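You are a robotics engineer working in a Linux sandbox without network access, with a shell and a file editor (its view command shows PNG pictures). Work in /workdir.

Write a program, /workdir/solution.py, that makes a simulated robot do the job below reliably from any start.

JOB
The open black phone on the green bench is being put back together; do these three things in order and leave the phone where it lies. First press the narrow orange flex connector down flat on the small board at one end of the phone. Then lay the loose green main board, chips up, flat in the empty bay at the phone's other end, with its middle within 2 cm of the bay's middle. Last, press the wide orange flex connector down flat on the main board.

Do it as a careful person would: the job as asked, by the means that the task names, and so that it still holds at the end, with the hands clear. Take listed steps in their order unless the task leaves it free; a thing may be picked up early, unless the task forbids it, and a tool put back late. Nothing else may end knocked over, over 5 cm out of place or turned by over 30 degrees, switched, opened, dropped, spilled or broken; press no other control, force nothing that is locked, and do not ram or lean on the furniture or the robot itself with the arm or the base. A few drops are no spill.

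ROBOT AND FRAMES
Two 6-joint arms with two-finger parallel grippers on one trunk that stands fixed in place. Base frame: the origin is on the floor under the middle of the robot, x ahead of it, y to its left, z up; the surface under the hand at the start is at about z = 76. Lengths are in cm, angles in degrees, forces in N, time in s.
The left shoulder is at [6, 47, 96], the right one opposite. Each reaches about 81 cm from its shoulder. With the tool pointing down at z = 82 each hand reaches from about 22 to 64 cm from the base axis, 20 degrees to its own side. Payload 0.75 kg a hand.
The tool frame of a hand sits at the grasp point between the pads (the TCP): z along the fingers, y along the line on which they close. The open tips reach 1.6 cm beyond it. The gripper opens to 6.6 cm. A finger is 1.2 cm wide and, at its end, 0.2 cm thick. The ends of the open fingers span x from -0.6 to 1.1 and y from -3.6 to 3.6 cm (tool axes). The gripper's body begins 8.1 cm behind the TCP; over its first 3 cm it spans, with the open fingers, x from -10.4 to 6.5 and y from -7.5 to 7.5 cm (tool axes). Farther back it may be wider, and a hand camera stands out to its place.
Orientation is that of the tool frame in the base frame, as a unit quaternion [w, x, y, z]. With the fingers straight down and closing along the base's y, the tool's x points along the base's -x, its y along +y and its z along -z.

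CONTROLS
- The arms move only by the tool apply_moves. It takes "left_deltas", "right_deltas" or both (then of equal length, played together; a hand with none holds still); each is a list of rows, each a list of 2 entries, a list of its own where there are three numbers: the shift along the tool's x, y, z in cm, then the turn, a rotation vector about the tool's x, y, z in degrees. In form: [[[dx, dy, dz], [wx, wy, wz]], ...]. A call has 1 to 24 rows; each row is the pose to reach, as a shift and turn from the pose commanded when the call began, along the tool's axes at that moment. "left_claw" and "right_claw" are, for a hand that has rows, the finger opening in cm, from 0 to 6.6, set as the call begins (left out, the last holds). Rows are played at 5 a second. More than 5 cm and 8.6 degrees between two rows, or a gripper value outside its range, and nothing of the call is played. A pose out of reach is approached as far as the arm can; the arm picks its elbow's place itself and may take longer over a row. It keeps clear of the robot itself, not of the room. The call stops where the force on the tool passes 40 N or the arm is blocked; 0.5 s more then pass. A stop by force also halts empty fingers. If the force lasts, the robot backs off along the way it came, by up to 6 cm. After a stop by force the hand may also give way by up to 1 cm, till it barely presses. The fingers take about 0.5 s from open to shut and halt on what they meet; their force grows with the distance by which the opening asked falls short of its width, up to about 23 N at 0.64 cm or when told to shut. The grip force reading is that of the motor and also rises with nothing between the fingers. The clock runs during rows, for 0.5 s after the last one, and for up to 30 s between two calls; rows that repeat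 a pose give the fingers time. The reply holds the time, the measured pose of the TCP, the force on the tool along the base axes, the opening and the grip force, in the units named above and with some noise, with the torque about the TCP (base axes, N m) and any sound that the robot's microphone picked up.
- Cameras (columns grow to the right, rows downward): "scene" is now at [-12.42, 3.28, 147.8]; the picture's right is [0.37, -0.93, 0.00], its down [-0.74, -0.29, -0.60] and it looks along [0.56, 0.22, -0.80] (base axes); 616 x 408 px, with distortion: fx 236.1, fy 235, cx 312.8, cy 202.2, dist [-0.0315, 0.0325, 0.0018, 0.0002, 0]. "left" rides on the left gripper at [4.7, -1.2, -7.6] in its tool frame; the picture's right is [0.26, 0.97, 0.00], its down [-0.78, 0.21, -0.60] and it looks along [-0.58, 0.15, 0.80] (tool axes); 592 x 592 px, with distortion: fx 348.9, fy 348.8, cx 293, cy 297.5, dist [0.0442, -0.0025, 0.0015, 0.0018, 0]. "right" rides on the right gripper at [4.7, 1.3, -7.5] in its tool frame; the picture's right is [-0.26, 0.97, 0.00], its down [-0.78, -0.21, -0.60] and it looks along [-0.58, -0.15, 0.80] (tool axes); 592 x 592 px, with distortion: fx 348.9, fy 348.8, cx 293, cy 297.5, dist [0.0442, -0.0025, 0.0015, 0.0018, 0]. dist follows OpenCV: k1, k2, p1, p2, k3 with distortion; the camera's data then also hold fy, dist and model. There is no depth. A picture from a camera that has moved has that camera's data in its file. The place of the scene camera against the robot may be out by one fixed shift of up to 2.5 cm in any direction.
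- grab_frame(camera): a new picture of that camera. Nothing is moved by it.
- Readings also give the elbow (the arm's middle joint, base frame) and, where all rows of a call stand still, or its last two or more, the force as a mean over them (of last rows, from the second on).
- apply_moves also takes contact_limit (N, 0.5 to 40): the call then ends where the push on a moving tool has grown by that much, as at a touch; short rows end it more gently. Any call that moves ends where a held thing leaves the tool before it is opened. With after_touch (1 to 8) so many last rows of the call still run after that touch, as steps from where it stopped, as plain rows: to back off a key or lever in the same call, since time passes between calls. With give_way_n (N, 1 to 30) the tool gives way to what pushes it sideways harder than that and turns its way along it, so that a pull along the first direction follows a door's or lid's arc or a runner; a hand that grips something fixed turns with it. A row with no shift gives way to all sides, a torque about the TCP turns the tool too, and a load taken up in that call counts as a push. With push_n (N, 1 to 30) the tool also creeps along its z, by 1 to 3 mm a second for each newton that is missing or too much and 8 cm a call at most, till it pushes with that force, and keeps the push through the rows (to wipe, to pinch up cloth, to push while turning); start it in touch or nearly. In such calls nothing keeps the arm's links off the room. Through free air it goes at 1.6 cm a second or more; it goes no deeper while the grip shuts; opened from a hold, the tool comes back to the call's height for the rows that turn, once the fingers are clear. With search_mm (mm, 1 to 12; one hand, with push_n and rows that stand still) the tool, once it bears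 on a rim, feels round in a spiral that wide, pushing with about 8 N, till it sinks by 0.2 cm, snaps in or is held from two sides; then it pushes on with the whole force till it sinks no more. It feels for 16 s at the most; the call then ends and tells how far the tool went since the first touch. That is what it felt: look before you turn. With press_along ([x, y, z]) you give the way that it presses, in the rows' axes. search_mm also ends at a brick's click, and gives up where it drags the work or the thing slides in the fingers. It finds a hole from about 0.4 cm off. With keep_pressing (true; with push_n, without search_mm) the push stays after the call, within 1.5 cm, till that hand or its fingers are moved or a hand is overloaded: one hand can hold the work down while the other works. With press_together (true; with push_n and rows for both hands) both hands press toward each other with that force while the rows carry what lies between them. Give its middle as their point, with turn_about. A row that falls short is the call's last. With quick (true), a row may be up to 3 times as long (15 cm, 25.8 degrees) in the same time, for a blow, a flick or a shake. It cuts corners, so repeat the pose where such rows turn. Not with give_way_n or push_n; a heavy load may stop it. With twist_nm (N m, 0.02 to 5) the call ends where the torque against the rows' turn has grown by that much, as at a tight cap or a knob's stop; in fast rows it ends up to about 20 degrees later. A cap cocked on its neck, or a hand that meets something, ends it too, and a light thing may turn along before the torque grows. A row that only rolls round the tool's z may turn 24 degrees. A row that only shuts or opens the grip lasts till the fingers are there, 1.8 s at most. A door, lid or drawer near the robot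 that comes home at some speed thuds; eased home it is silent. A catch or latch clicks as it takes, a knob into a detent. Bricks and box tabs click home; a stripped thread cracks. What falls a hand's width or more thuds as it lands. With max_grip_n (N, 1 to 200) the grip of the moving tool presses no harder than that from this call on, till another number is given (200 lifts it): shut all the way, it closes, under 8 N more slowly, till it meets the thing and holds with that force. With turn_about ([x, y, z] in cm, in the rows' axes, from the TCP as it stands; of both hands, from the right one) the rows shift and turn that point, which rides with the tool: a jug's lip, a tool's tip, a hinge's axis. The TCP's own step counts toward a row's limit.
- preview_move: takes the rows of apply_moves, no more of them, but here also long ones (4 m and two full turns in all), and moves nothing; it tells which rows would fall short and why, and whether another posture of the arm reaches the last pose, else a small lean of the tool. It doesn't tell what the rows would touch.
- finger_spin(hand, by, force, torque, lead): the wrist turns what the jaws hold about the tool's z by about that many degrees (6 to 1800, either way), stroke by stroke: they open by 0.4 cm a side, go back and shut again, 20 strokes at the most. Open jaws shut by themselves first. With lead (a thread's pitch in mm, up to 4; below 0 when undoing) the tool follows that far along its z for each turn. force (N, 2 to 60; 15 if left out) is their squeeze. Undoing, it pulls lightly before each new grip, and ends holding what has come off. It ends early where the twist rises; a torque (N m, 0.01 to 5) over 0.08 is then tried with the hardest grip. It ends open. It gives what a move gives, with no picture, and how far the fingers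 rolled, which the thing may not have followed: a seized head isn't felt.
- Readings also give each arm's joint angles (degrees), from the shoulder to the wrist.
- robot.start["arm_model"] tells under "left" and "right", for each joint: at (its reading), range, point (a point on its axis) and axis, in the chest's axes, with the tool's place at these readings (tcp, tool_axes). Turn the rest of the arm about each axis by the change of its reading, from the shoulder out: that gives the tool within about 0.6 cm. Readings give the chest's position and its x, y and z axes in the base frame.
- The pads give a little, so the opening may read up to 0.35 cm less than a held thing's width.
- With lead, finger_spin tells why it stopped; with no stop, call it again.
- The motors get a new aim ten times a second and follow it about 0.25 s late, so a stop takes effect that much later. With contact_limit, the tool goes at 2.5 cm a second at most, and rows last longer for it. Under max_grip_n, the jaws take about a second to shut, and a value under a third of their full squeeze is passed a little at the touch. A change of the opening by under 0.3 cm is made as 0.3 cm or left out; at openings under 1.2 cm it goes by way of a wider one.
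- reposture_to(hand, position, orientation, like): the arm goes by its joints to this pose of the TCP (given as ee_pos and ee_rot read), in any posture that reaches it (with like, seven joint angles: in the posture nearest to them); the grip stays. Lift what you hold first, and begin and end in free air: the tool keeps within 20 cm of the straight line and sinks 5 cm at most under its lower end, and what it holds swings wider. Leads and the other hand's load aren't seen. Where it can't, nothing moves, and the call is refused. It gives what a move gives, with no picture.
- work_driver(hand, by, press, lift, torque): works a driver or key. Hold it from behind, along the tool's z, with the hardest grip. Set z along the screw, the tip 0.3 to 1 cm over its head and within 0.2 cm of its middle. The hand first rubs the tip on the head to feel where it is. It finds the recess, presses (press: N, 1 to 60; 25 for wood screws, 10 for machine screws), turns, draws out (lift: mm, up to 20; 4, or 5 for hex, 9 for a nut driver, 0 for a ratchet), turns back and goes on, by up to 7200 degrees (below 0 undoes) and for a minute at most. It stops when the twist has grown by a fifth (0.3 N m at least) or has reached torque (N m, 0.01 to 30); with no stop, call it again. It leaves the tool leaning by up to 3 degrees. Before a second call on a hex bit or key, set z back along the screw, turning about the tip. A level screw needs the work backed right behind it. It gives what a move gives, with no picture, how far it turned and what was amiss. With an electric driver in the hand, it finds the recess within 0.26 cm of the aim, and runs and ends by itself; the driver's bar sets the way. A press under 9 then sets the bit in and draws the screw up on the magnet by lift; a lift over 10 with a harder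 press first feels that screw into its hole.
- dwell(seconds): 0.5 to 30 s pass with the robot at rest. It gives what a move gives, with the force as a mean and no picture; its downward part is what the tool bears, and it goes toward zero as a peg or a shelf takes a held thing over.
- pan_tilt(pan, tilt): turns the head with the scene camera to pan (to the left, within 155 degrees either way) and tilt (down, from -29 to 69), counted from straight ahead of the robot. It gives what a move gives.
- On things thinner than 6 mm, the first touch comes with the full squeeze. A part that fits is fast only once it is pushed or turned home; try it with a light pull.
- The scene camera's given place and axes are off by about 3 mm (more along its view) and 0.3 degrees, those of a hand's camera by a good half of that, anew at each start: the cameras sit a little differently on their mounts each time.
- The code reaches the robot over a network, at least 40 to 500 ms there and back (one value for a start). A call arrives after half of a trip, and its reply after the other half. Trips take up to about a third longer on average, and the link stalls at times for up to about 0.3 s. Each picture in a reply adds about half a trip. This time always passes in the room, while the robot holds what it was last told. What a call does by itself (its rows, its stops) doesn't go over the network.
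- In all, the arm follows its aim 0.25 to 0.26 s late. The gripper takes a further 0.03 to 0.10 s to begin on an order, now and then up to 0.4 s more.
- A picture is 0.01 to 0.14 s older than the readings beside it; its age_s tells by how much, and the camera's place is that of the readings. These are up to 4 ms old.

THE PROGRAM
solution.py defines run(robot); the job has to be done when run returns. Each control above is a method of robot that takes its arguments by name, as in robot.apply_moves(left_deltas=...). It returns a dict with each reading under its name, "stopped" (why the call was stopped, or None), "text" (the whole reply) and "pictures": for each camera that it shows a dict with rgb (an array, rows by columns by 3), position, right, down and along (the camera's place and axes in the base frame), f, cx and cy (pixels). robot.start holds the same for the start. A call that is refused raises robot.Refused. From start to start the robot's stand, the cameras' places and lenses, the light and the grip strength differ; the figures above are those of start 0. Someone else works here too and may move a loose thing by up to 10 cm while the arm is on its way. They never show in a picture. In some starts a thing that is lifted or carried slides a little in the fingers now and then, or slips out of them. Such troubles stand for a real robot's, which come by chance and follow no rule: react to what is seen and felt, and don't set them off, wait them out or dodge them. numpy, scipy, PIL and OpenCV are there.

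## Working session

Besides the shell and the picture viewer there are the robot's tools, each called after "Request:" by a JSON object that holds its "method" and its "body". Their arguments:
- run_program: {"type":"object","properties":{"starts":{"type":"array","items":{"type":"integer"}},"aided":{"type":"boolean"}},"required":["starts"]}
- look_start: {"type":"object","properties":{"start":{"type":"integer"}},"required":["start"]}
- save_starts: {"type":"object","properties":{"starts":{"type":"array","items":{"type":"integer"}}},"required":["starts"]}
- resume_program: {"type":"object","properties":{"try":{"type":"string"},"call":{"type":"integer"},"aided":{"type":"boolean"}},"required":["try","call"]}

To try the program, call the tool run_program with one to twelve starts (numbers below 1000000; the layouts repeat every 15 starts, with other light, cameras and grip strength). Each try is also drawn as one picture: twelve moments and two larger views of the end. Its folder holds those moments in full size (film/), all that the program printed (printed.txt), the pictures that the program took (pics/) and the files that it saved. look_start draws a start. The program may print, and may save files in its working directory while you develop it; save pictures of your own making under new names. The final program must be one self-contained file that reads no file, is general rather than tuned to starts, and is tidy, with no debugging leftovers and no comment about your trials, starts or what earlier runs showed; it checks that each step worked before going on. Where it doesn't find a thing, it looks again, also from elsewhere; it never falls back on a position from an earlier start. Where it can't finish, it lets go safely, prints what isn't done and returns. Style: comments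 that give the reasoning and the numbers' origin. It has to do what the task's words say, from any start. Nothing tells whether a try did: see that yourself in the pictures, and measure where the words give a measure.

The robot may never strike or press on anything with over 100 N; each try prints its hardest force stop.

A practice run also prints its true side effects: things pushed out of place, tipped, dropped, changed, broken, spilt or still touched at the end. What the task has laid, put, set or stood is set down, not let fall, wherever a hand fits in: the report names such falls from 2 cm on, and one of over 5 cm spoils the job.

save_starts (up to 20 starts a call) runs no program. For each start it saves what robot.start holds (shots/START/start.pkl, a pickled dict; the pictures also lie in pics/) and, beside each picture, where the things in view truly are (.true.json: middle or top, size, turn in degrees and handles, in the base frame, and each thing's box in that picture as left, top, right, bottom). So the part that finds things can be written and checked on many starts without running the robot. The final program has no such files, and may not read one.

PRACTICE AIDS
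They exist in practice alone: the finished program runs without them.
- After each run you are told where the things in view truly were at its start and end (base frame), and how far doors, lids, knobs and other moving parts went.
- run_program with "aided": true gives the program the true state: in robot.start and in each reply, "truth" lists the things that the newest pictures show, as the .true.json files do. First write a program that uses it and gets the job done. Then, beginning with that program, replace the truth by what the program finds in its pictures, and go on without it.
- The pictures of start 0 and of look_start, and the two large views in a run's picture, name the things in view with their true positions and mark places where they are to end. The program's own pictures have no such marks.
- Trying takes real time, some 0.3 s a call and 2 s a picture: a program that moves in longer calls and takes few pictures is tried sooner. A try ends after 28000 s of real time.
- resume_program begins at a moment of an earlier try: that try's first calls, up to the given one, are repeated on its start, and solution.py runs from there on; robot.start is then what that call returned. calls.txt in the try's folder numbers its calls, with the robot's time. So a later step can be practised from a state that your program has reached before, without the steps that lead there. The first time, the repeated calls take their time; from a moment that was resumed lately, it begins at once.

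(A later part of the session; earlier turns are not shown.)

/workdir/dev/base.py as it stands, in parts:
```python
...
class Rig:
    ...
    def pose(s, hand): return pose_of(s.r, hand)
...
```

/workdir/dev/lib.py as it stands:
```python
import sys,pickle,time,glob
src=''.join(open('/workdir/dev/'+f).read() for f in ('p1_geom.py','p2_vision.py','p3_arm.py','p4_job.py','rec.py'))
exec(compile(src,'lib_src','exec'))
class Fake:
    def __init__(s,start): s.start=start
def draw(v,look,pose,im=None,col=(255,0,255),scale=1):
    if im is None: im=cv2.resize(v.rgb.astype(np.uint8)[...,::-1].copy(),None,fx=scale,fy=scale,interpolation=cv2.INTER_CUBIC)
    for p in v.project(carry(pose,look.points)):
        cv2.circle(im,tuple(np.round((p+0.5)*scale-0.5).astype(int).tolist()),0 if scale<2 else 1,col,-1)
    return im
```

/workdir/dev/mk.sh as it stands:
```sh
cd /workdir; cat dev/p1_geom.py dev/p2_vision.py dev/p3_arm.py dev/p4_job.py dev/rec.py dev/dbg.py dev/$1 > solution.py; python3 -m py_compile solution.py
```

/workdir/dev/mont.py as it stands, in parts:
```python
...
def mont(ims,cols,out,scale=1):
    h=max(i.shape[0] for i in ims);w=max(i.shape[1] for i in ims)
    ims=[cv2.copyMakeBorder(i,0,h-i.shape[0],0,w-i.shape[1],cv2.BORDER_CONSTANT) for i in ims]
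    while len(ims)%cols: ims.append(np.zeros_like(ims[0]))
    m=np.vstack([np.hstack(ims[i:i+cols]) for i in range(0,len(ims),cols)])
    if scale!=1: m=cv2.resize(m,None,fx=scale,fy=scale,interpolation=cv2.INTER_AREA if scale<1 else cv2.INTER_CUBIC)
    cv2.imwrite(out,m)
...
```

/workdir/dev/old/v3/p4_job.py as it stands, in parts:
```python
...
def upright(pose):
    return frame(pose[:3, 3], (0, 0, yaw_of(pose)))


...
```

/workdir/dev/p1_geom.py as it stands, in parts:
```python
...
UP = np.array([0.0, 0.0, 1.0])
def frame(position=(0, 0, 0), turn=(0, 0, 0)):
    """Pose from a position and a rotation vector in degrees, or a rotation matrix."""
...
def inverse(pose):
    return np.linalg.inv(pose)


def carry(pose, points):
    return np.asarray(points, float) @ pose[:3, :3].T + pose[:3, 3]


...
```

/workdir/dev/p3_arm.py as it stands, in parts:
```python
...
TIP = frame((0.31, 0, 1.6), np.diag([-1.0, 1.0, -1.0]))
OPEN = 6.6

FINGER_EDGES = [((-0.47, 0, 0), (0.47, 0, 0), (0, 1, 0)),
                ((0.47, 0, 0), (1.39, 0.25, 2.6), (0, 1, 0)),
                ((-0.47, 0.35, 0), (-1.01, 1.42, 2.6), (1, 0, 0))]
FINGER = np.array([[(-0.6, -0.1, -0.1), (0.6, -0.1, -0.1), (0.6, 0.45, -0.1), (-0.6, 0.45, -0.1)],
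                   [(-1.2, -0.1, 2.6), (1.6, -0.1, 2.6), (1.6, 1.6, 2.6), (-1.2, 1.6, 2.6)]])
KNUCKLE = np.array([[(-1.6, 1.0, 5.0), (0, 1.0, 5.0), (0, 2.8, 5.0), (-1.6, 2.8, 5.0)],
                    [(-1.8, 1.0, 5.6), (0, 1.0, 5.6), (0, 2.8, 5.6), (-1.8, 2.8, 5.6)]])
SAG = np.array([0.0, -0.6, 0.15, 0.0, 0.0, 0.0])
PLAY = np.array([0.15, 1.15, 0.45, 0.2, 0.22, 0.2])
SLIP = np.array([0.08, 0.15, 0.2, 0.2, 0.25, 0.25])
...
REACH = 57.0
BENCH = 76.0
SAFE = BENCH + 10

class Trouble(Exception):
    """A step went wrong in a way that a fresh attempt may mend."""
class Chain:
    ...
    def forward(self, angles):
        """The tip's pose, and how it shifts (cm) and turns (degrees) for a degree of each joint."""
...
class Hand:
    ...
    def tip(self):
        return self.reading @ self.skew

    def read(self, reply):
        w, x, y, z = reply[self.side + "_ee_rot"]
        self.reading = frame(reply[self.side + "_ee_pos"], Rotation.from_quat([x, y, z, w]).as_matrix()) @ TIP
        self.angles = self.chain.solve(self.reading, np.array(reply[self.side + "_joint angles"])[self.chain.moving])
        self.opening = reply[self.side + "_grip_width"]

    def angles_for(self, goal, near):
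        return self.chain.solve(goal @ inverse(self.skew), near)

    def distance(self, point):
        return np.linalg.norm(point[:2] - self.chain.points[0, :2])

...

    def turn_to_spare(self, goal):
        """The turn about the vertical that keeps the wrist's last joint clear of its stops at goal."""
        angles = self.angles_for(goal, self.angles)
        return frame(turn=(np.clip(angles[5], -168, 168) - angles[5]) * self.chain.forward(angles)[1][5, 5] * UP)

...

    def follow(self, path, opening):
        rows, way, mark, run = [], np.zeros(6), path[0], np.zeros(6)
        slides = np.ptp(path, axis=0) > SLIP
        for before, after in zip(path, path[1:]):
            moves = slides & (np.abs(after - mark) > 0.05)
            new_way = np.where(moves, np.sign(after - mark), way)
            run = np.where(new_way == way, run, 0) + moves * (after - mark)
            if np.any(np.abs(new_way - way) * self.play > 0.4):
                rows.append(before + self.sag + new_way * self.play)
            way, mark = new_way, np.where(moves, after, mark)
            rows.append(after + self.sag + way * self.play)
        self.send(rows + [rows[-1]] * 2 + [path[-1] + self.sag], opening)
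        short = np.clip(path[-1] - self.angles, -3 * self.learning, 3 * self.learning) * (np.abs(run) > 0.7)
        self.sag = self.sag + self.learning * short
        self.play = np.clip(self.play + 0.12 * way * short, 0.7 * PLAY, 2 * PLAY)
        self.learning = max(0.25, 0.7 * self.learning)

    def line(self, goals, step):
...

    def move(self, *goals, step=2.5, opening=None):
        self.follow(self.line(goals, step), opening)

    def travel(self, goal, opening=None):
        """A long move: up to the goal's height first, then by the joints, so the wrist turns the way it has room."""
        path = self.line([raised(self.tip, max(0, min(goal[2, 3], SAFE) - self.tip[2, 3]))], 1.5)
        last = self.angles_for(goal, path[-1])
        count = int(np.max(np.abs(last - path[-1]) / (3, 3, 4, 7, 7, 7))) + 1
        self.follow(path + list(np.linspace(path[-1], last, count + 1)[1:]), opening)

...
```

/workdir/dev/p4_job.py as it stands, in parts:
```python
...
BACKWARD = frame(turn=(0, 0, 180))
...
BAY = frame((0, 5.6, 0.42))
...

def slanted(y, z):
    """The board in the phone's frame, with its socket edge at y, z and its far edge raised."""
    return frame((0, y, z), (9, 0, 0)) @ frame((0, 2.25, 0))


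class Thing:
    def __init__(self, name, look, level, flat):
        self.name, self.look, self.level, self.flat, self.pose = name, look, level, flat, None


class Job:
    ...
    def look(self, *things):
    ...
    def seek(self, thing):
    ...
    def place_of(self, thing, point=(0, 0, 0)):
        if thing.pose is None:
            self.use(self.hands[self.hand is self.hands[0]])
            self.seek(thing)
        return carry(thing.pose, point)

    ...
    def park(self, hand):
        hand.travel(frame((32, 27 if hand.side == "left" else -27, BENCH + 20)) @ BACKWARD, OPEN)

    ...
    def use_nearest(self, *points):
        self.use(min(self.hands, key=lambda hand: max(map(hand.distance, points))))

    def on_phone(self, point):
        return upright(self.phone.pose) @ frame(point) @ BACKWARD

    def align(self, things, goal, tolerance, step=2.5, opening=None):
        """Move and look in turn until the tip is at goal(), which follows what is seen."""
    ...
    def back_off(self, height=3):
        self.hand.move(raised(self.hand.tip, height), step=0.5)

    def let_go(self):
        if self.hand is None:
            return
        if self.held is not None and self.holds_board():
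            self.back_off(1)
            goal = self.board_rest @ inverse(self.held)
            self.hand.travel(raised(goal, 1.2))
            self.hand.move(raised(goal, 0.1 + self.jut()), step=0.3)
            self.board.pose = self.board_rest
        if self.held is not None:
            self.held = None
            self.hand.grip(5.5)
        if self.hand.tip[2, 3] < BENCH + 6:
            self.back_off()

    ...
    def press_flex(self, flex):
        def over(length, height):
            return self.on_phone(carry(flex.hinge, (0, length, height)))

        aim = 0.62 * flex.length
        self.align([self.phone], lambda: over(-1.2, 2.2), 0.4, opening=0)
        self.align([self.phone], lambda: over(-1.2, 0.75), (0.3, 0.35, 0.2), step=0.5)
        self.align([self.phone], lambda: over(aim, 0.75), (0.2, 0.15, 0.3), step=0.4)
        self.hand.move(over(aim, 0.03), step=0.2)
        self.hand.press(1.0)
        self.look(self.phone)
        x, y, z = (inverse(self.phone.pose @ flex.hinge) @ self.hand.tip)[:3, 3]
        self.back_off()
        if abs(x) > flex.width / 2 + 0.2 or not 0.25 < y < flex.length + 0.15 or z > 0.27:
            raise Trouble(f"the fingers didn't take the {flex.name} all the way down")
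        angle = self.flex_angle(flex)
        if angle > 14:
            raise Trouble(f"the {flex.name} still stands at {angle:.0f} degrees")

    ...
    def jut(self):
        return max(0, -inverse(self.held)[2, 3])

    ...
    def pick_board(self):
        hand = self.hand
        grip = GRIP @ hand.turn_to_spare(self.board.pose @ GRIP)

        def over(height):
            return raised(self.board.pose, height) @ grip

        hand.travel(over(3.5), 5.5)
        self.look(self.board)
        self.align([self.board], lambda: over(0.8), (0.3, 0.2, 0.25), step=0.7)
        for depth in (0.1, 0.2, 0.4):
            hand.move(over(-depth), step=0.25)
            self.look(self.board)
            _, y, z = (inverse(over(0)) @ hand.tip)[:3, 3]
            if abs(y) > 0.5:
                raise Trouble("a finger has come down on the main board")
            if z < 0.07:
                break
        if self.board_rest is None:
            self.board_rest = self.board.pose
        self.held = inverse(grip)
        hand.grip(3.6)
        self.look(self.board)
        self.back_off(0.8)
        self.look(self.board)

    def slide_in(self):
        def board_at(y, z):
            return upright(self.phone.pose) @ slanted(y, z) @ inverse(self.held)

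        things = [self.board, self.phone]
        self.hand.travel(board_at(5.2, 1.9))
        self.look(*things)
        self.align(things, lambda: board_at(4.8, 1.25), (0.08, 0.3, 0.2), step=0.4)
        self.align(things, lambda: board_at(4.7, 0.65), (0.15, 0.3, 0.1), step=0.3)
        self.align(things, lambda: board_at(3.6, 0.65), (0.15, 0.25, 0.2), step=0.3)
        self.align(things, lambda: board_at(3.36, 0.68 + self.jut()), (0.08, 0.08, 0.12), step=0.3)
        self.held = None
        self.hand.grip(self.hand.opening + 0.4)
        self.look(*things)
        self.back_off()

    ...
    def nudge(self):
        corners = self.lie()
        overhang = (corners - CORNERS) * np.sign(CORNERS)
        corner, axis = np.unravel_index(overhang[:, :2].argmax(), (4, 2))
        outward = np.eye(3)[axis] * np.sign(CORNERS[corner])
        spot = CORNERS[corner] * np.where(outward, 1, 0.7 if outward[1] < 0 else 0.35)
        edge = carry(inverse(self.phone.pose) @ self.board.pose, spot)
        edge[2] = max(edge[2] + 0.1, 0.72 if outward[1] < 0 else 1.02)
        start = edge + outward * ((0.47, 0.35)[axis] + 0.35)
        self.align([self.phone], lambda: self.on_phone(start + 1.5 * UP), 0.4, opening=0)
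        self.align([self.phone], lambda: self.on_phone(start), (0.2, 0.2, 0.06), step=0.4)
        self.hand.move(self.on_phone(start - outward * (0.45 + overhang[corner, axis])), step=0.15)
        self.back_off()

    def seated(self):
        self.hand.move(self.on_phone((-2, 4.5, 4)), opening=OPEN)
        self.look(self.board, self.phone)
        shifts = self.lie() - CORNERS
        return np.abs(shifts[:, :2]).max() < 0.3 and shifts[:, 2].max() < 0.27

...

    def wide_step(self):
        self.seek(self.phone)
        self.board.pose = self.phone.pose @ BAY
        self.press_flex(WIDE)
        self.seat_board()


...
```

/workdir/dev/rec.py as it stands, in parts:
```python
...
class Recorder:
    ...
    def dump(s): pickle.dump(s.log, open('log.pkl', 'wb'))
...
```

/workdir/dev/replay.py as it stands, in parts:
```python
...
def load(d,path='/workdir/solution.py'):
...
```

```bash
cd /workdir/dev; python3 - <<'E'
s=open('p3_arm.py').read()
s=s.replace('def follow(self, path, opening):','def follow(self, path, opening, learn):')
s=s.replace('''        short = np.clip(path[-1] - self.angles, -3 * self.learning, 3 * self.learning) * (np.abs(run) > 0.7)
        self.sag = self.sag + self.learning * short
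        self.play = np.clip(self.play + 0.12 * way * short, 0.7 * PLAY, 2 * PLAY)
        self.learning = max(0.25, 0.7 * self.learning)
''','''        if learn:
            short = np.clip(path[-1] - self.angles, -3 * self.learning, 3 * self.learning) * (np.abs(run) > 0.3)
            self.sag = self.sag + self.learning * short
            self.play = np.clip(self.play + 0.12 * way * short, 0.6 * PLAY, 2 * PLAY)
            self.learning = max(0.25, 0.8 * self.learning)
''')
s=s.replace('''    def move(self, *goals, step=2.5, opening=None):
        self.follow(self.line(goals, step), opening)

    def travel(self, goal, opening=None):''','''    def move(self, *goals, step=2.5, opening=None, learn=True):
        self.follow(self.line(goals, step), opening, learn)

    def travel(self, goal, opening=None, learn=True):''')
s=s.replace('count + 1)[1:]), opening)','count + 1)[1:]), opening, learn)')
s=s.replace('SAG = np.array([0.0, -0.6, 0.15,','SAG = np.array([0.0, -0.7, 0.3,').replace('[0.15, 1.15, 0.45,','[0.15, 1.2, 0.4,')
open('p3_arm.py','w').write(s)
s=open('p4_job.py').read()
s=s.replace('''        hand.travel(frame((32, 27 if hand.side == "left" else -27, BENCH + 20)) @ BACKWARD, OPEN)''','''        hand.travel(frame((32, 27 if hand.side == "left" else -27, BENCH + 20)) @ BACKWARD, OPEN, learn=False)''')
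s=s.replace('self.hand.move(over(aim, 0.03), step=0.2)','self.hand.move(over(aim, 0.03), step=0.2, learn=False)')
s=s.replace('self.jut()), step=0.3)\n            self.board.pose','self.jut()), step=0.3, learn=False)\n            self.board.pose')
s=s.replace('''        for depth in (0.1, 0.2, 0.4):
            hand.move(over(-depth), step=0.25)''','''        for depth in (0.05, 0.25):
            hand.move(over(-depth), step=0.25, learn=False)''').replace('if z < 0.07:','if z < 0.1:')
s=s.replace('return max(0, -inverse(self.held)[2, 3])','return max(0, 0.1 - inverse(self.held)[2, 3])')
open('p4_job.py','w').write(s)
E
cat > res.py <<'E'
class _Fake:
    def __init__(s, start): s.start = start
def resumed(robot, d, n, side='left'):
    log = pickle.load(open('/workdir/runs/%s/log.pkl' % d, 'rb'))
    job = Job(_Fake(log[0][2])); rb = Recorder(robot); rb.log = log[:n + 1]; rb.n = n; rb.start = log[0][2]
    T = {}
    for name, kw, r in log[1:n + 1]:
        T.update({x['name']: x for x in r.get('truth', [])})
        for h in job.hands:
            if 'left_ee_pos' in r: h.read(r)
            if name == 'apply_moves' and h.side + '_deltas' in kw:
                row = kw[h.side + '_deltas'][-1]
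                h.sent = h.reading if r['stopped'] else h.sent @ inverse(TIP) @ frame(row[0], row[1]) @ TIP
    for h in job.hands: h.robot = rb
    job.hand = job.hands[side == 'right']
    if T:
        t = T['open black phone']; job.phone.pose = frame((*t['centre'][:2], 76), (0, 0, t['yaw'] + 90))
        t = T['main board']; job.board.pose = frame((*t['centre'][:2], t['centre'][2] - 0.15), (0, 0, t['yaw'] + 90))
    return job, rb
E
cat > f2.py <<'E'
def drag(self, shift, depth):
    spot = carry(inverse(self.phone.pose) @ self.board.pose, (0.3, -0.3, 0.35))
    self.align([self.phone], lambda: self.on_phone(spot + 0.7 * UP), 0.3, opening=0)
    self.hand.move(self.on_phone(spot - depth * UP), step=0.25, learn=False)
    self.look(self.phone)
    self.hand.move(self.on_phone(spot - depth * UP + shift), step=0.15, learn=False)
    self.look(self.phone)
    self.back_off()
    self.seated()
def run(robot):
    job, rb = resumed(robot, '014_start1', 84)
    try:
        job.hand.sag = np.array([0, -0.9, 0.6, 0, 0, 0])
        job.seek(job.phone); job.seek(job.board); job.seated()
        drag(job, np.array([0, 0.6, 0]), 0.1)
        drag(job, np.array([0, 0.6, 0]), 0.3)
        drag(job, np.array([0, -0.5, 0]), 0.3)
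    finally: rb.dump()
E
cat res.py >> dbg.py; cd ..; sh dev/mk.sh f2.py; sed -n 82,86p runs/014_start1/calls.txt
```

```text
82 103.5 s apply_moves
83 105.3 s apply_moves
84 105.3 s grab_frame
85 107.2 s apply_moves
86 107.2 s grab_frame
```

Request:
{"method": "resume_program", "body": {"try": "014_start1", "call": 84, "aided": true}}

```text
start 1: the program ran to its end; ended at 151 s after 33 calls; force stops 0; side effects: phone main doesn't lie flat; picture: runs/015_start1/film.png
truly, at the start (base frame, cm): narrow flex connector middle [44.0, -8.5, 76.8], turned to 22.0 degrees (shut 0.0, open 100.0); main board middle [42.0, 14.0, 77.4], turned -90.0 degrees; main board bay top [43.0, 3.6, 76.3], turned -89.0 degrees; wide flex connector middle [43.1, 1.7, 76.9], turned to 24.0 degrees (shut 0.0, open 100.0); charging board middle [42.4, -9.1, 76.5], turned -90.0 degrees; open black phone middle [43.0, -2.0, 76.4], turned -90.0 degrees; ceramic soldering tile middle [42.0, 14.0, 76.6], turned -90.0 degrees; alcohol dabber pot middle [53.5, 22.5, 78.6], turned -90.0 degrees; warmer dial middle [60.5, -9.5, 79.8], turned to 0.0 degrees (shut 0.0, open 270.0); warmer switch middle [61.1, -14.8, 79.8], turned to -11.0 degrees (shut -11.0, open 11.0); flux jar lid middle [55.0, -27.0, 78.8], turned -90.0 degrees; flux swab middle [44.1, -31.0, 76.3], turned -4.0 degrees; flux jar middle [55.0, -27.0, 77.5], turned -90.0 degrees; opening pick middle [53.9, 30.1, 76.1], turned 10.0 degrees; opening pick middle [54.8, 33.7, 76.1], turned -40.0 degrees; screen warmer middle [68.0, -7.0, 80.5], turned -90.0 degrees
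truly, at the end (base frame, cm): narrow flex connector middle [44.9, -10.1, 76.6], turned to 1.6 degrees (shut 0.0, open 100.0); main board middle [43.8, 2.4, 76.8], turned -90.0 degrees; main board bay top [43.7, 2.1, 76.3], turned -88.0 degrees; wide flex connector middle [43.8, -0.2, 77.2], turned to 59.4 degrees (shut 0.0, open 100.0); open black phone middle [43.8, -3.5, 76.4], turned -89.0 degrees; power key middle [47.6, -1.6, 76.4], slid to -0.0 (shut 0.0, open 0.1); charging board middle [43.3, -10.7, 76.5], turned -89.0 degrees; ceramic soldering tile middle [42.5, 13.2, 76.6], turned -89.0 degrees; bench drawer middle [51.3, -4.2, 65.9], slid to 0.0 (shut 0.0, open 32.0); warmer dial middle [60.5, -9.5, 79.8], turned to 0.0 degrees (shut 0.0, open 270.0); alcohol dabber pot middle [53.5, 22.5, 78.6], turned -90.0 degrees; warmer switch middle [61.1, -14.8, 79.8], turned to -11.0 degrees (shut -11.0, open 11.0); flux swab middle [44.1, -31.0, 76.3], turned -4.0 degrees; screen warmer middle [68.0, -7.0, 80.5], turned -90.0 degrees; flux jar lid middle [55.0, -27.0, 78.8], turned -90.0 degrees; cell tester middle [68.0, 15.5, 77.2], turned -90.0 degrees
truly, parts that move: narrow flex connector turns from 0 (shut) to 100 (open) degrees: 22 at the start, 0.6 to 22 on the way, 1.6 at the end; wide flex connector turns from 0 (shut) to 100 (open) degrees: 24 at the start, 23.9 to 59.4 on the way, 59.4 at the end; warmer dial turns from 0 (shut) to 270 (open) degrees: 0 at the start, 0 to 0 on the way, 0 at the end; warmer switch turns from -11 (shut) to 11 (open) degrees: -11 at the start, -11 to -11 on the way, -11 at the end; bench drawer slides from 0 (shut) to 320 (open) mm: 0 at the start, 0 to 0 on the way, 0 at the end; test button slides from 0 (shut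) to 2 (open) mm: -0 at the start, -0 to -0 on the way, -0 at the end; power key slides from 0 (shut) to 1 (open) mm: -0 at the start, -0 to -0 on the way, -0 at the end
86 111s seek phone [43.36 -2.74 75.82] [0. -0. 5.47] skew [0.24 -0.64 -0.01] | b 43.2,2.9,76.8 y0 t7 n2 p 43.2,-3.0,76.4 y1 t0 w59
88 113s seek main board [43.04 2.9 76.42] [5.35 -0.28 4.45] skew [0.24 -0.64 -0.01] | b 43.2,2.9,76.8 y0 t7 n2 p 43.2,-3.0,76.4 y1 t0 w59
90 116s look tip [-1.94 4.88 4.08] edge [-0. 3.63 0.35] [5.42 -0.1 -1.05] | b 43.2,2.9,76.8 y0 t7 n2 p 43.2,-3.0,76.4 y1 t0 w59
90 116s SEATED False z [-0.07 0.36 -0.06 0.36] | b 43.2,2.9,76.8 y0 t7 n2 p 43.2,-3.0,76.4 y1 t0 w59
92 118s look miss [0.07 -0.09 -0.05 -0.08 0.05 -0.1 ] | b 43.2,2.9,76.8 y0 t7 n2 p 43.2,-3.0,76.4 y1 t0 w59
94 120s look tip [0.34 5.54 0.98] | b 43.2,2.8,76.8 y0 t7 n2 p 43.3,-3.1,76.4 y1 t0 w59
96 123s look tip [0.35 5.74 0.99] | b 43.2,3.0,76.8 y0 t7 n2 p 43.2,-2.9,76.4 y1 t0 w59
99 128s look tip [-1.88 4.35 4.11] edge [-0. 3.64 0.37] [5.31 -0.27 -1. ] | b 43.2,3.0,76.8 y0 t7 n2 p 43.2,-2.9,76.4 y1 t0 w59
99 128s SEATED False z [-0.06 0.36 -0.03 0.38] | b 43.2,3.0,76.8 y0 t7 n2 p 43.2,-2.9,76.4 y1 t0 w59
101 130s look miss [0.14 -0.18 0. -0.18 -0.18 0.19] | b 43.2,3.0,76.8 y0 t7 n2 p 43.2,-2.9,76.4 y1 t0 w59
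103 132s look tip [0.3 5.64 0.97] | b 43.4,2.8,76.8 y0 t7 n2 p 43.4,-3.1,76.4 y1 t0 w59
105 135s look tip [0.32 5.64 0.98] | b 43.4,2.9,76.8 y0 t7 n2 p 43.4,-3.0,76.4 y1 t0 w59
108 139s look tip [-1.82 4.45 4.37] edge [0. 3.65 0.37] [5.42 -0.33 -0.93] | b 43.3,3.0,76.8 y0 t7 n2 p 43.3,-2.9,76.4 y1 t0 w59
108 139s SEATED False z [-0.07 0.36 -0.03 0.39] | b 43.3,3.0,76.8 y0 t7 n2 p 43.3,-2.9,76.4 y1 t0 w59
110 141s look miss [0.2 -0.17 0.16 -0.19 -0.07 -0.05] | b 43.3,3.0,76.8 y0 t7 n2 p 43.3,-2.9,76.4 y1 t0 w59
112 143s look tip [0.25 5.61 0.97] | b 43.5,2.8,76.8 y0 t7 n2 p 43.5,-3.1,76.4 y1 t0 w59
114 146s look tip [0.37 5.45 1.24] | b 43.8,2.4,76.8 y0 t7 n2 p 43.8,-3.5,76.4 y1 t0 w59
117 151s look tip [-1.81 4.38 3.97] edge [0.01 3.63 0.37] [5.21 -0.19 -0.88] | b 43.8,2.4,76.8 y0 t7 n2 p 43.8,-3.5,76.4 y1 t0 w59
117 151s SEATED False z [-0.05 0.35 -0.04 0.37] | b 43.8,2.4,76.8 y0 t7 n2 p 43.8,-3.5,76.4 y1 t0 w59
```

```bash
cd /workdir/dev; python3 - <<'E'
s=open('p3_arm.py').read()
s=s.replace('''FINGER_EDGES = [((-0.47, 0, 0), (0.47, 0, 0), (0, 1, 0)),
                ((0.47, 0, 0), (1.39, 0.25, 2.6), (0, 1, 0)),
                ((-0.47, 0.35, 0), (-1.01, 1.42, 2.6), (1, 0, 0))]''','''FINGER_EDGES = [((-0.47, 0, 0.08), (0.47, 0, 0.08), (0, 1, 0)),
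                ((0.47, 0, 0.08), (1.39, 0.25, 2.68), (0, 1, 0)),
                ((-0.47, 0.35, 0.08), (-1.01, 1.42, 2.68), (1, 0, 0))]''')
s=s.replace('''[[(-0.6, -0.1, -0.1), (0.6, -0.1, -0.1), (0.6, 0.45, -0.1), (-0.6, 0.45, -0.1)],
                   [(-1.2, -0.1, 2.6), (1.6, -0.1, 2.6), (1.6, 1.6, 2.6), (-1.2, 1.6, 2.6)]]''','''[[(-0.6, -0.1, 0), (0.6, -0.1, 0), (0.6, 0.45, 0), (-0.6, 0.45, 0)],
                   [(-1.2, -0.1, 2.7), (1.6, -0.1, 2.7), (1.6, 1.6, 2.7), (-1.2, 1.6, 2.7)]]''')
open('p3_arm.py','w').write(s)
s=open('p4_job.py').read()
s=s.replace('max(0, 0.1 - inverse(self.held)[2, 3])','max(0, -inverse(self.held)[2, 3])').replace('if z < 0.1:','if z < 0.03:').replace('(0.05, 0.25)','(0.1, 0.3)')
s=s.replace('over(aim, 0.03), step','over(aim, -0.05), step').replace('z > 0.27:\n            raise Trouble(f"the fingers','z > 0.2:\n            raise Trouble(f"the fingers')
s=s.replace('''        def over(length, height):
            return self.on_phone(carry(flex.hinge, (0, length, height)))''','''        def over(length, height):
            return self.on_phone(carry(flex.hinge, (0, length, height)))''')
s=s.replace("edge[2] = max(edge[2] + 0.1, 0.72 if outward[1] < 0 else 1.02)","edge[2] = 0.67 if outward[1] < 0 else 1.04")
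s=s.replace("self.hand.move(self.on_phone(start - outward * (0.45 + overhang[corner, axis])), step=0.15)","self.hand.move(self.on_phone(start - outward * (0.7 + overhang[corner, axis])), step=0.15, learn=False)\n        self.look(self.phone)")
s=s.replace("0.7 if outward[1] < 0 else 0.35)","0.7 if outward[1] < 0 else 0.4)")
s=s.replace('''        self.align(things, lambda: board_at(4.7, 0.65), (0.15, 0.3, 0.1), step=0.3)
        self.align(things, lambda: board_at(3.6, 0.65), (0.15, 0.25, 0.2), step=0.3)
        self.align(things, lambda: board_at(3.36, 0.68 + self.jut()), (0.08, 0.08, 0.12), step=0.3)''','''        self.align(things, lambda: board_at(4.7, 0.68), (0.15, 0.3, 0.1), step=0.3)
        self.align(things, lambda: board_at(3.75, 0.68), (0.15, 0.25, 0.25), step=0.3)
        self.align(things, lambda: board_at(3.5, 0.85 + self.jut(), 4), (0.15, 0.2, 0.15), step=0.3)
        self.align(things, lambda: board_at(3.32, 0.85 + self.jut(), 4), (0.08, 0.08, 0.1), step=0.3)''')
s=s.replace('''        def board_at(y, z):
            return upright(self.phone.pose) @ slanted(y, z) @ inverse(self.held)''','''        def board_at(y, z, slope=8):
            slanted = frame((0, y, z), (slope, 0, 0)) @ frame((0, 2.25, 0))
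            return upright(self.phone.pose) @ slanted @ inverse(self.held)''')
i=s.index('def slanted'); j=s.index('class Thing'); s=s[:i]+s[j:]
open('p4_job.py','w').write(s)
E
cat > f2.py <<'E'
def run(robot):
    job, rb = resumed(robot, '014_start1', 84)
    try:
        job.hand.sag = np.array([0, -0.9, 0.6, 0, 0, 0])
        job.seek(job.phone); job.seek(job.board)
        for _ in range(3):
            if job.seated(): break
            job.nudge()
        job.seated()
    finally: rb.dump()
E
cd ..; sh dev/mk.sh f2.py; grep -n "def over" -A3 dev/p4_job.py | head -5
```

```text
138:        def over(length, height):
139-            return self.on_phone(carry(flex.hinge, (0, length, height)))
140-
141-        aim = 0.62 * flex.length
--
```

Request:
{"method": "resume_program", "body": {"try": "014_start1", "call": 84, "aided": true}}

```text
start 1: the program ran to its end; ended at 142 s after 34 calls; force stops 0; side effects: none; picture: runs/016_start1/film.png
truly, at the start (base frame, cm): narrow flex connector middle [44.0, -8.5, 76.8], turned to 22.0 degrees (shut 0.0, open 100.0); main board middle [42.0, 14.0, 77.4], turned -90.0 degrees; main board bay top [43.0, 3.6, 76.3], turned -89.0 degrees; wide flex connector middle [43.1, 1.7, 76.9], turned to 24.0 degrees (shut 0.0, open 100.0); charging board middle [42.4, -9.1, 76.5], turned -90.0 degrees; open black phone middle [43.0, -2.0, 76.4], turned -90.0 degrees; ceramic soldering tile middle [42.0, 14.0, 76.6], turned -90.0 degrees; alcohol dabber pot middle [53.5, 22.5, 78.6], turned -90.0 degrees; warmer dial middle [60.5, -9.5, 79.8], turned to 0.0 degrees (shut 0.0, open 270.0); warmer switch middle [61.1, -14.8, 79.8], turned to -11.0 degrees (shut -11.0, open 11.0); flux jar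 lid middle [55.0, -27.0, 78.8], turned -90.0 degrees; flux swab middle [44.1, -31.0, 76.3], turned -4.0 degrees; flux jar middle [55.0, -27.0, 77.5], turned -90.0 degrees; opening pick middle [53.9, 30.1, 76.1], turned 10.0 degrees; opening pick middle [54.8, 33.7, 76.1], turned -40.0 degrees; screen warmer middle [68.0, -7.0, 80.5], turned -90.0 degrees
truly, at the end (base frame, cm): narrow flex connector middle [44.3, -9.6, 76.6], turned to 1.5 degrees (shut 0.0, open 100.0); main board middle [43.1, 2.6, 76.7], turned -88.0 degrees; main board bay top [43.1, 2.6, 76.3], turned -87.0 degrees; wide flex connector middle [43.3, 0.4, 77.2], turned to 59.4 degrees (shut 0.0, open 100.0); open black phone middle [43.2, -3.0, 76.4], turned -89.0 degrees; power key middle [47.1, -1.0, 76.4], slid to -0.0 (shut 0.0, open 0.1); charging board middle [42.8, -10.1, 76.5], turned -89.0 degrees; ceramic soldering tile middle [42.5, 13.2, 76.6], turned -89.0 degrees; bench drawer middle [51.3, -4.2, 65.9], slid to 0.0 (shut 0.0, open 32.0); warmer dial middle [60.5, -9.5, 79.8], turned to 0.0 degrees (shut 0.0, open 270.0); alcohol dabber pot middle [53.5, 22.5, 78.6], turned -90.0 degrees; warmer switch middle [61.1, -14.8, 79.8], turned to -11.0 degrees (shut -11.0, open 11.0); flux swab middle [44.1, -31.0, 76.3], turned -4.0 degrees; screen warmer middle [68.0, -7.0, 80.5], turned -90.0 degrees; flux jar lid middle [55.0, -27.0, 78.8], turned -90.0 degrees; cell tester middle [68.0, 15.5, 77.2], turned -90.0 degrees
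truly, parts that move: narrow flex connector turns from 0 (shut) to 100 (open) degrees: 22 at the start, 1.5 to 22 on the way, 1.5 at the end; wide flex connector turns from 0 (shut) to 100 (open) degrees: 24 at the start, 24 to 59.4 on the way, 59.4 at the end; warmer dial turns from 0 (shut) to 270 (open) degrees: 0 at the start, 0 to 0 on the way, 0 at the end; warmer switch turns from -11 (shut) to 11 (open) degrees: -11 at the start, -11 to -11 on the way, -11 at the end; power key slides from 0 (shut) to 1 (open) mm: -0 at the start, -0 to -0 on the way, -0 at the end; bench drawer slides from 0 (shut) to 320 (open) mm: 0 at the start, 0 to 0 on the way, 0 at the end
86 111s seek phone [43.37 -2.73 75.92] [0. -0. 5.43] skew [0.22 -0.75 -0.01] | b 43.2,2.9,76.8 y0 t7 n2 p 43.2,-3.0,76.4 y1 t0 w59
88 113s seek main board [42.96 2.93 76.51] [5.22 0.07 4.39] skew [0.22 -0.75 -0.01] | b 43.2,2.9,76.8 y0 t7 n2 p 43.2,-3.0,76.4 y1 t0 w59
90 116s look tip [-1.91 4.89 3.93] edge [-0. 3.63 0.36] [5.43 -0.03 -1.06] | b 43.2,2.9,76.8 y0 t7 p 43.2,-3.0,76.4 y1 t0 w59
90 116s SEATED False z [-0.05 0.37 -0.06 0.37] | b 43.2,2.9,76.8 y0 t7 p 43.2,-3.0,76.4 y1 t0 w59
90 116s == nudge | b 43.2,2.9,76.8 y0 t7 p 43.2,-3.0,76.4 y1 t0 w59
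92 118s look miss [0.21 -0.1 -0.15 0.26 -0.04 -0.21] | b 43.2,2.9,76.8 y0 t7 p 43.2,-3.0,76.4 y1 t0 w59
94 120s look miss [0.15 -0.07 -0.18 -0.08 -0.28 -0.19] | b 43.2,2.9,76.8 y0 t7 p 43.2,-3.0,76.4 y1 t0 w59
111 133s look miss [-0.07 -0.01 -0.01 0.34 0.65 -0.03] | b 43.2,2.9,76.8 y0 t7 p 43.2,-3.0,76.4 y1 t0 w59
113 136s look tip [-1.2 7.68 1.15] | b 43.1,2.6,76.7 y2 t0 p 43.2,-3.0,76.4 y1 t0 w59
116 140s look tip [-1.91 4.53 4.28] edge [-0.09 3.28 0.43] [0.17 -0.58 0.36] | b 43.1,2.6,76.7 y2 t0 n2 p 43.2,-3.0,76.4 y1 t0 w59
116 140s SEATED True z [-0.03 -0.02 0.04 0.05] | b 43.1,2.6,76.7 y2 t0 n2 p 43.2,-3.0,76.4 y1 t0 w59
118 142s look tip [-1.81 4.41 4.05] edge [-0.09 3.28 0.47] [-0.75 -0.58 0.38] | b 43.1,2.6,76.7 y2 t0 n2 p 43.2,-3.0,76.4 y1 t0 w59
118 142s SEATED True z [0.02 -0.04 0.08 0.03] | b 43.1,2.6,76.7 y2 t0 n2 p 43.2,-3.0,76.4 y1 t0 w59
```

```bash
cd /workdir; cat > /tmp/t.py <<'E'
exec(open('/workdir/dev/lib.py').read())
s=pickle.load(open('/workdir/shots/1/start.pkl','rb'))
h=Hand(Fake(s),'left'); print(h.chain.points, h.chain.tip[:3,3])
for z in (76.7,79,82,85):
  for d in (54,56,58,59,60,60.5,61,61.5,62,63):
    p=np.append(h.chain.points[0,:2]+d*np.array([0.62,-0.785]),z)
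    try: q=h.angles_for(frame(p)@BACKWARD,h.angles); print(z,d,q, h.chain.forward(q)[1][:3,1:3].T.round(2).tolist())
    except Trouble: print(z,d,'no'); break
E
python3 /tmp/t.py
```

```text
[[  6.02  47.01  91.21]
 [  6.02  47.01  96.01]
 [ 15.94  38.01 123.5 ]
 [ 30.51  24.77 119.94]
 [ 37.79  18.16 118.15]
 [ 37.68  18.25 107.68]] [37.27 18.36 96.58]
76.7 54 [  51.94   49.42   65.71   -0.04   64.86 -128.08] [[-0.21, 0.27, -0.94], [-0.37, 0.47, -0.48]]
76.7 56 [  51.93   53.92   56.76   -0.04   69.3  -128.09] [[-0.21, 0.27, -0.98], [-0.35, 0.44, -0.49]]
76.7 58 [  51.92   59.47   45.7    -0.04   74.81 -128.11] [[-0.21, 0.27, -1.01], [-0.32, 0.4, -0.51]]
76.7 59 [  51.92   63.02   38.61   -0.04   78.35 -128.11] [[-0.21, 0.27, -1.03], [-0.3, 0.38, -0.52]]
76.7 60 [  51.92   67.85   28.93   -0.04   83.2  -128.12] [[-0.21, 0.27, -1.05], [-0.27, 0.34, -0.52]]
76.7 60.5 [  51.91   71.77   21.04   -0.04   87.17 -128.12] [[-0.21, 0.27, -1.06], [-0.25, 0.32, -0.53]]
76.7 61 no
79 54 [  51.94   47.28   65.1    -0.04   67.6  -128.08] [[-0.18, 0.23, -0.94], [-0.35, 0.45, -0.49]]
79 56 [  51.93   51.91   56.07   -0.04   72.   -128.09] [[-0.18, 0.23, -0.98], [-0.33, 0.42, -0.5]]
79 58 [  51.92   57.64   44.82   -0.04   77.52 -128.11] [[-0.18, 0.23, -1.01], [-0.3, 0.39, -0.51]]
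79 59 [  51.92   61.33   37.52   -0.04   81.13 -128.11] [[-0.18, 0.23, -1.03], [-0.28, 0.36, -0.52]]
79 60 [  51.92   66.49   27.24   -0.04   86.25 -128.12] [[-0.18, 0.23, -1.05], [-0.25, 0.32, -0.53]]
79 60.5 [  51.91   71.33   17.53   -0.04   91.12 -128.12] [[-0.18, 0.23, -1.06], [-0.23, 0.29, -0.53]]
79 61 no
82 54 [  51.94   44.82   63.68   -0.04   71.47 -128.09] [[-0.15, 0.19, -0.94], [-0.33, 0.43, -0.5]]
82 56 [  51.93   49.68   54.43   -0.04   75.87 -128.1 ] [[-0.15, 0.19, -0.98], [-0.31, 0.4, -0.51]]
82 58 [  51.92   55.74   42.71   -0.04   81.53 -128.11] [[-0.15, 0.19, -1.01], [-0.28, 0.36, -0.52]]
82 59 [  51.92   59.77   34.83   -0.04   85.38 -128.12] [[-0.15, 0.19, -1.03], [-0.26, 0.33, -0.53]]
82 60 [  51.92   66.04   22.41   -0.04   91.54 -128.12] [[-0.15, 0.19, -1.05], [-0.22, 0.29, -0.53]]
82 60.5 no
85 54 [  51.94   42.79   61.51   -0.04   75.68 -128.09] [[-0.12, 0.15, -0.94], [-0.31, 0.4, -0.51]]
85 56 [  51.93   47.94   51.89   -0.04   80.15 -128.1 ] [[-0.12, 0.15, -0.98], [-0.29, 0.37, -0.52]]
85 58 [  51.92   54.53   39.29   -0.04   86.16 -128.11] [[-0.12, 0.15, -1.01], [-0.25, 0.32, -0.53]]
85 59 [  51.92   59.22   30.16   -0.04   90.59 -128.12] [[-0.12, 0.15, -1.03], [-0.23, 0.29, -0.53]]
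85 60 no
```

```bash
cd /workdir/dev; python3 - <<'E'
s=open('p3_arm.py').read()
s=s.replace('''    def turn_to_spare(self''','''    def leaning(self, pose):
        """The pose with the hand leant toward the shoulder as far as the wrist's reach asks for."""
        x, y = (pose[:2, 3] - self.chain.points[0, :2]) / self.distance(pose[:3, 3])
        lean = np.degrees(np.clip((self.distance(pose[:3, 3]) - REACH) / WRIST, 0, 0.6))
        return frame(pose[:3, 3], (lean * y, -lean * x, 0)) @ frame(turn=pose[:3, :3])

    def turn_to_spare(self''').replace('BENCH = 76.0\n','WRIST = 21.6\nBENCH = 76.0\n')
open('p3_arm.py','w').write(s)
s=open('p4_job.py').read()
s=s.replace("return upright(self.phone.pose) @ frame(point) @ BACKWARD","return self.hand.leaning(upright(self.phone.pose) @ frame(point) @ BACKWARD)")
s=s.replace('''    def wide_step(self):
        self.seek(self.phone)''','''    def wide_step(self):
        self.use_nearest(self.place_of(self.phone, BAY[:3, 3]))
        self.seek(self.phone)''')
open('p4_job.py','w').write(s)
E
cd ..; sh dev/mk.sh f1.py; cat > dev/sum.sh <<'E'
#!/bin/sh
# compact view of a run's prints
cut -c1-190 /workdir/runs/$1/printed.txt | sed 's/ y0 t0//g; s/,76\.4//'
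E
chmod +x dev/sum.sh
```

```text
(no output)
```

Request:
{"method": "run_program", "body": {"starts": [4], "aided": true}}

```text
start 4: the program ran to its end; ended at 211 s after 109 calls; force stops 0; side effects: none; picture: runs/017_start4/film.png
truly, at the start (base frame, cm): narrow flex connector middle [44.0, -8.5, 76.8], turned to 22.0 degrees (shut 0.0, open 100.0); main board middle [42.0, 14.0, 77.4], turned -90.0 degrees; main board bay top [43.0, 3.6, 76.3], turned -89.0 degrees; wide flex connector middle [43.1, 1.7, 76.9], turned to 24.0 degrees (shut 0.0, open 100.0); alcohol dabber pot middle [53.5, 22.5, 78.6], turned -90.0 degrees; opening pick middle [53.9, 30.1, 76.1], turned 10.0 degrees; opening pick middle [54.8, 33.7, 76.1], turned -40.0 degrees; opening pick middle [54.4, 37.0, 76.1], turned -90.0 degrees; ceramic soldering tile middle [42.0, 14.0, 76.6], turned -90.0 degrees; screw tray middle [48.4, 44.5, 76.9], turned -90.0 degrees; board brush middle [62.4, 30.3, 76.4], turned -10.0 degrees; charging board middle [42.4, -9.1, 76.5], turned -90.0 degrees; open black phone middle [43.0, -2.0, 76.4], turned -90.0 degrees; cross-head precision screwdriver middle [59.9, 42.5, 76.7], turned -95.0 degrees; star precision screwdriver middle [63.5, 42.1, 76.7], turned -91.0 degrees; pry stick middle [52.8, 50.8, 76.2], turned 16.0 degrees
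truly, at the end (base frame, cm): main board middle [43.1, 3.7, 76.7], turned -90.0 degrees; main board bay top [43.1, 3.7, 76.3], turned -88.0 degrees; wide flex connector middle [43.2, 1.9, 76.7], turned to 3.5 degrees (shut 0.0, open 100.0); flux swab middle [44.1, -31.0, 76.3], turned -4.0 degrees; ceramic soldering tile middle [42.0, 14.0, 76.6], turned -90.0 degrees; flux jar lid middle [55.0, -27.0, 78.8], turned -90.0 degrees; charging board middle [42.6, -9.0, 76.5], turned -90.0 degrees; alcohol dabber pot middle [53.5, 22.5, 78.6], turned -90.0 degrees; flux jar middle [55.0, -27.0, 77.5], turned -90.0 degrees; opening pick middle [53.9, 30.1, 76.1], turned 10.0 degrees; screw tray middle [48.4, 44.5, 76.9], turned -90.0 degrees; opening pick middle [54.4, 37.0, 76.1], turned -90.0 degrees; open black phone middle [43.1, -1.9, 76.4], turned -90.0 degrees; warmer switch middle [61.1, -14.8, 79.8], turned to -11.0 degrees (shut -11.0, open 11.0); power key middle [47.0, 0.0, 76.4], slid to -0.0 (shut 0.0, open 0.1); warmer dial middle [60.5, -9.5, 79.8], turned to 0.0 degrees (shut 0.0, open 270.0)
truly, parts that move: narrow flex connector turns from 0 (shut) to 100 (open) degrees: 22 at the start, 0.3 to 22 on the way, 1.6 at the end; wide flex connector turns from 0 (shut) to 100 (open) degrees: 24 at the start, 1.9 to 58.7 on the way, 3.5 at the end; warmer dial turns from 0 (shut) to 270 (open) degrees: 0 at the start, 0 to 0 on the way, 0 at the end; warmer switch turns from -11 (shut) to 11 (open) degrees: -11 at the start, -11 to -11 on the way, -11 at the end; bench drawer slides from 0 (shut) to 320 (open) mm: 0 at the start, 0 to 0 on the way, 0 at the end; power key slides from 0 (shut) to 1 (open) mm: -0 at the start, -0 to -0 on the way, -0 at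 the end
 edge [-0. 4.75 0.64] [8.48 -0.21 0.07] | b 43.2,5.1,77.2 y0 t9 n1 p 43.1,-1.9,76.4 y0 t0 w24
65 139s look miss [0.12 0.06 -0.16 0.21 -0.32 -0.21] edge [-0.11 3.69 0.85] [8.04 0.18 0.2 ] | b 43.1,4.1,77.4 y0 t9 n1 p 43.2,-1.9,76.4 y0 t0 w35
67 142s look miss [0.13 -0.09 0.38 -0.24 0.17 0.15] edge [-0.14 3.58 0.49] [4.49 -0.24 -0.14] | b 43.0,4.0,76.9 y0 t5 n2 p 43.1,-1.9,76.4 y0 t0 w36
69 144s look miss [0.06 0.04 -0.02 0.06 -0.34 -0.31] edge [-0.05 3.47 0.87] [4.16 0.22 0.3 ] | b 43.1,3.9,77.3 y1 t5 n2 p 43.1,-1.9,76.4 y0 t0 w45
72 148s look miss [0.02 -0.08 -0.01 0.02 -0.11 -0.06] edge [-0.03 3.4 0.87] [4.23 -0.01 0.06] | b 43.2,3.8,77.3 y0 t5 n2 p 43.2,-1.9,76.4 y0 t0 w55
76 152s look miss [0.07 -0.06 0.04 -0.07 0.05 -0.14] edge [-0.07 3.38 0.82] [4.3 -0.15 0.14] | b 43.2,3.7,77.2 y0 t5 n2 p 43.2,-1.9,76.4 y0 t0 w59
78 154s look tip [-2.55 5.63 1.07] edge [-0.08 3.28 0.43] [-0.3 -0.06 0. ] | b 43.2,3.7,76.7 y0 t0 n2 p 43.2,-1.9,76.4 y0 t0 w59
81 160s look tip [-1.94 4.54 4.01] edge [-0.08 3.29 0.44] [-1.11 -0.32 0.03] | b 43.2,3.7,76.7 y0 t0 n2 p 43.2,-1.9,76.4 y0 t0 w59
81 160s SEATED True z [0. -0.09 0.04 -0.05] | b 43.2,3.7,76.7 y0 t0 n2 p 43.2,-1.9,76.4 y0 t0 w59
83 164s seek phone [43.32 -1.64 75.82] [-0. 0. -3.11] skew [0.92 1.8 0.01] | b 43.2,3.7,76.7 y0 t0 n2 p 43.2,-1.9,76.4 y0 t0 w59
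83 164s == press_flex | b 43.2,3.7,76.7 y0 t0 n2 p 43.2,-1.9,76.4 y0 t0 w59
85 168s look miss [0.1 0.15 -0.06 0.14 0.16 0.51] | b 43.2,3.7,76.7 y0 t0 n2 p 43.2,-1.9,76.4 y0 t0 w59
87 171s look miss [-0.03 -0.22 0.25 -0.07 -0.19 -0.04] | b 43.2,3.7,76.7 y0 t0 n2 p 43.2,-1.9,76.4 y0 t0 w59
92 176s look miss [-0.05 -0.03 -0.17 0.02 0. -0.06] | b 43.2,3.7,76.7 y0 t0 n2 p 43.2,-1.9,76.4 y0 t0 w59
94 180s look miss [-0.21 -0.01 0. 0.26 0. -0.07] | b 43.2,3.7,76.7 y0 t0 n2 p 43.2,-1.9,76.4 y0 t0 w36
98 184s look miss [-0.05 -0.02 0.13 0.14 -0.09 -0.05] | b 43.2,3.7,76.7 y0 t0 n2 p 43.2,-1.9,76.4 y0 t0 w31
101 190s look tip [0.2 3.7 0.68] | b 43.1,3.7,76.6 y0 t4 n2 p 43.1,-1.9,76.4 y0 t0 w2
104 196s look tip [2.2 3.42 3.97] | b 43.1,3.7,76.7 y0 t3 n2 p 43.1,-1.9,76.4 y0 t0 w4
104 196s ANGLE wide 8.3 | b 43.1,3.7,76.7 y0 t3 n2 p 43.1,-1.9,76.4 y0 t0 w4
106 199s look tip [-1.91 4.8 3.81] edge [-0.08 3.29 0.34] [1.65 -0.39 0.1 ] | b 43.1,3.7,76.7 y0 t3 n2 p 43.1,-1.9,76.4 y0 t0 w4
106 199s SEATED True z [-0.1 0.03 -0.06 0.07] | b 43.1,3.7,76.7 y0 t3 n2 p 43.1,-1.9,76.4 y0 t0 w4
106 199s == let_go | b 43.1,3.7,76.7 y0 t3 n2 p 43.1,-1.9,76.4 y0 t0 w4
All three steps are done.
```

```bash
cd /workdir; ls runs/017_start4/pics | grep png | tail -12 | tr '\n' ' '; rm -f v/a.png; python3 - <<'E'
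import cv2,sys,glob,pickle
sys.path.append('dev'); from mont import mont
ims=[]
fs=sorted(glob.glob('runs/017_start4/pics/*left.png'))
for f in [fs[-10],fs[-4],fs[-3],fs[-2],fs[-1]]:
    i=cv2.imread(f)[0:330,120:450]; i=cv2.resize(i,None,fx=1.9,fy=1.9,interpolation=cv2.INTER_CUBIC); cv2.putText(i,f[-12:],(5,20),0,0.7,(0,255,255),2); ims.append(i)
mont(ims,3,'v/a.png')
log=pickle.load(open('runs/017_start4/log.pkl','rb'))
for i in (11,12,13,14,97,99,100,102): 
    r=log[i][2]; print(i,log[i][0],[(k,r[k]) for k in r if 'contact_force' in k])
for x in log[106][2]['truth']:
    if 'main board' in x['name'] or 'flex' in x['name']: print(x)
E
```

```text
097_left.png 100_left.png 103_left.png 106_left.png 108_left.png 110_left.png 116_left.png 118_left.png 123_left.png 126_left.png 130_left.png 132_left.png 11 grab_frame []
12 apply_moves [('left_contact_force', [2.4, -0.2, 0.5]), ('right_contact_force', [-0.7, -0.7, -2.9])]
13 grab_frame []
14 apply_moves [('left_contact_force', [1.5, -0.5, 0.7]), ('right_contact_force', [7.7, 7.3, -6.0])]
97 apply_moves [('left_contact_force', [-2.6, 3.1, -0.1]), ('right_contact_force', [0.6, -0.7, 0.7])]
99 apply_moves [('left_contact_force', [-14.5, 17.2, 1.1]), ('right_contact_force', [-0.1, 0.6, 0.2])]
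100 apply_moves [('left_contact_force', [-8.0, 9.7, 7.6]), ('right_contact_force', [0.3, 0.2, 0.5])]
102 apply_moves [('left_contact_force', [15.0, -18.4, -1.2]), ('right_contact_force', [0.1, 0.4, 0.2])]
{'name': 'narrow flex connector', 'centre': [44.2, -8.5, 76.6], 'handles': [[44.2, -8.7, 76.7]], 'moves': 'turns', 'axis': [-1.0, 0.0, 0.0], 'pivot': [43.1, -7.9, 76.6], 'now': 1.6, 'shut_open': [0.0, 100.0]}
{'name': 'main board', 'centre': [43.1, 3.7, 76.7], 'size': [4.5, 6.9, 0.3], 'yaw': -90.0, 'tilt': 3, 'foot_top_z': [76.4, 76.9]}
{'name': 'main board bay', 'top': [43.1, 3.7, 76.3], 'size': [4.0, 6.0], 'yaw': -88.0}
{'name': 'wide flex connector', 'centre': [43.2, 1.9, 76.7], 'handles': [[43.2, 2.2, 76.7]], 'moves': 'turns', 'axis': [1.0, 0.0, 0.0], 'pivot': [43.1, 1.2, 76.6], 'now': 3.5, 'shut_open': [0.0, 100.0]}
```

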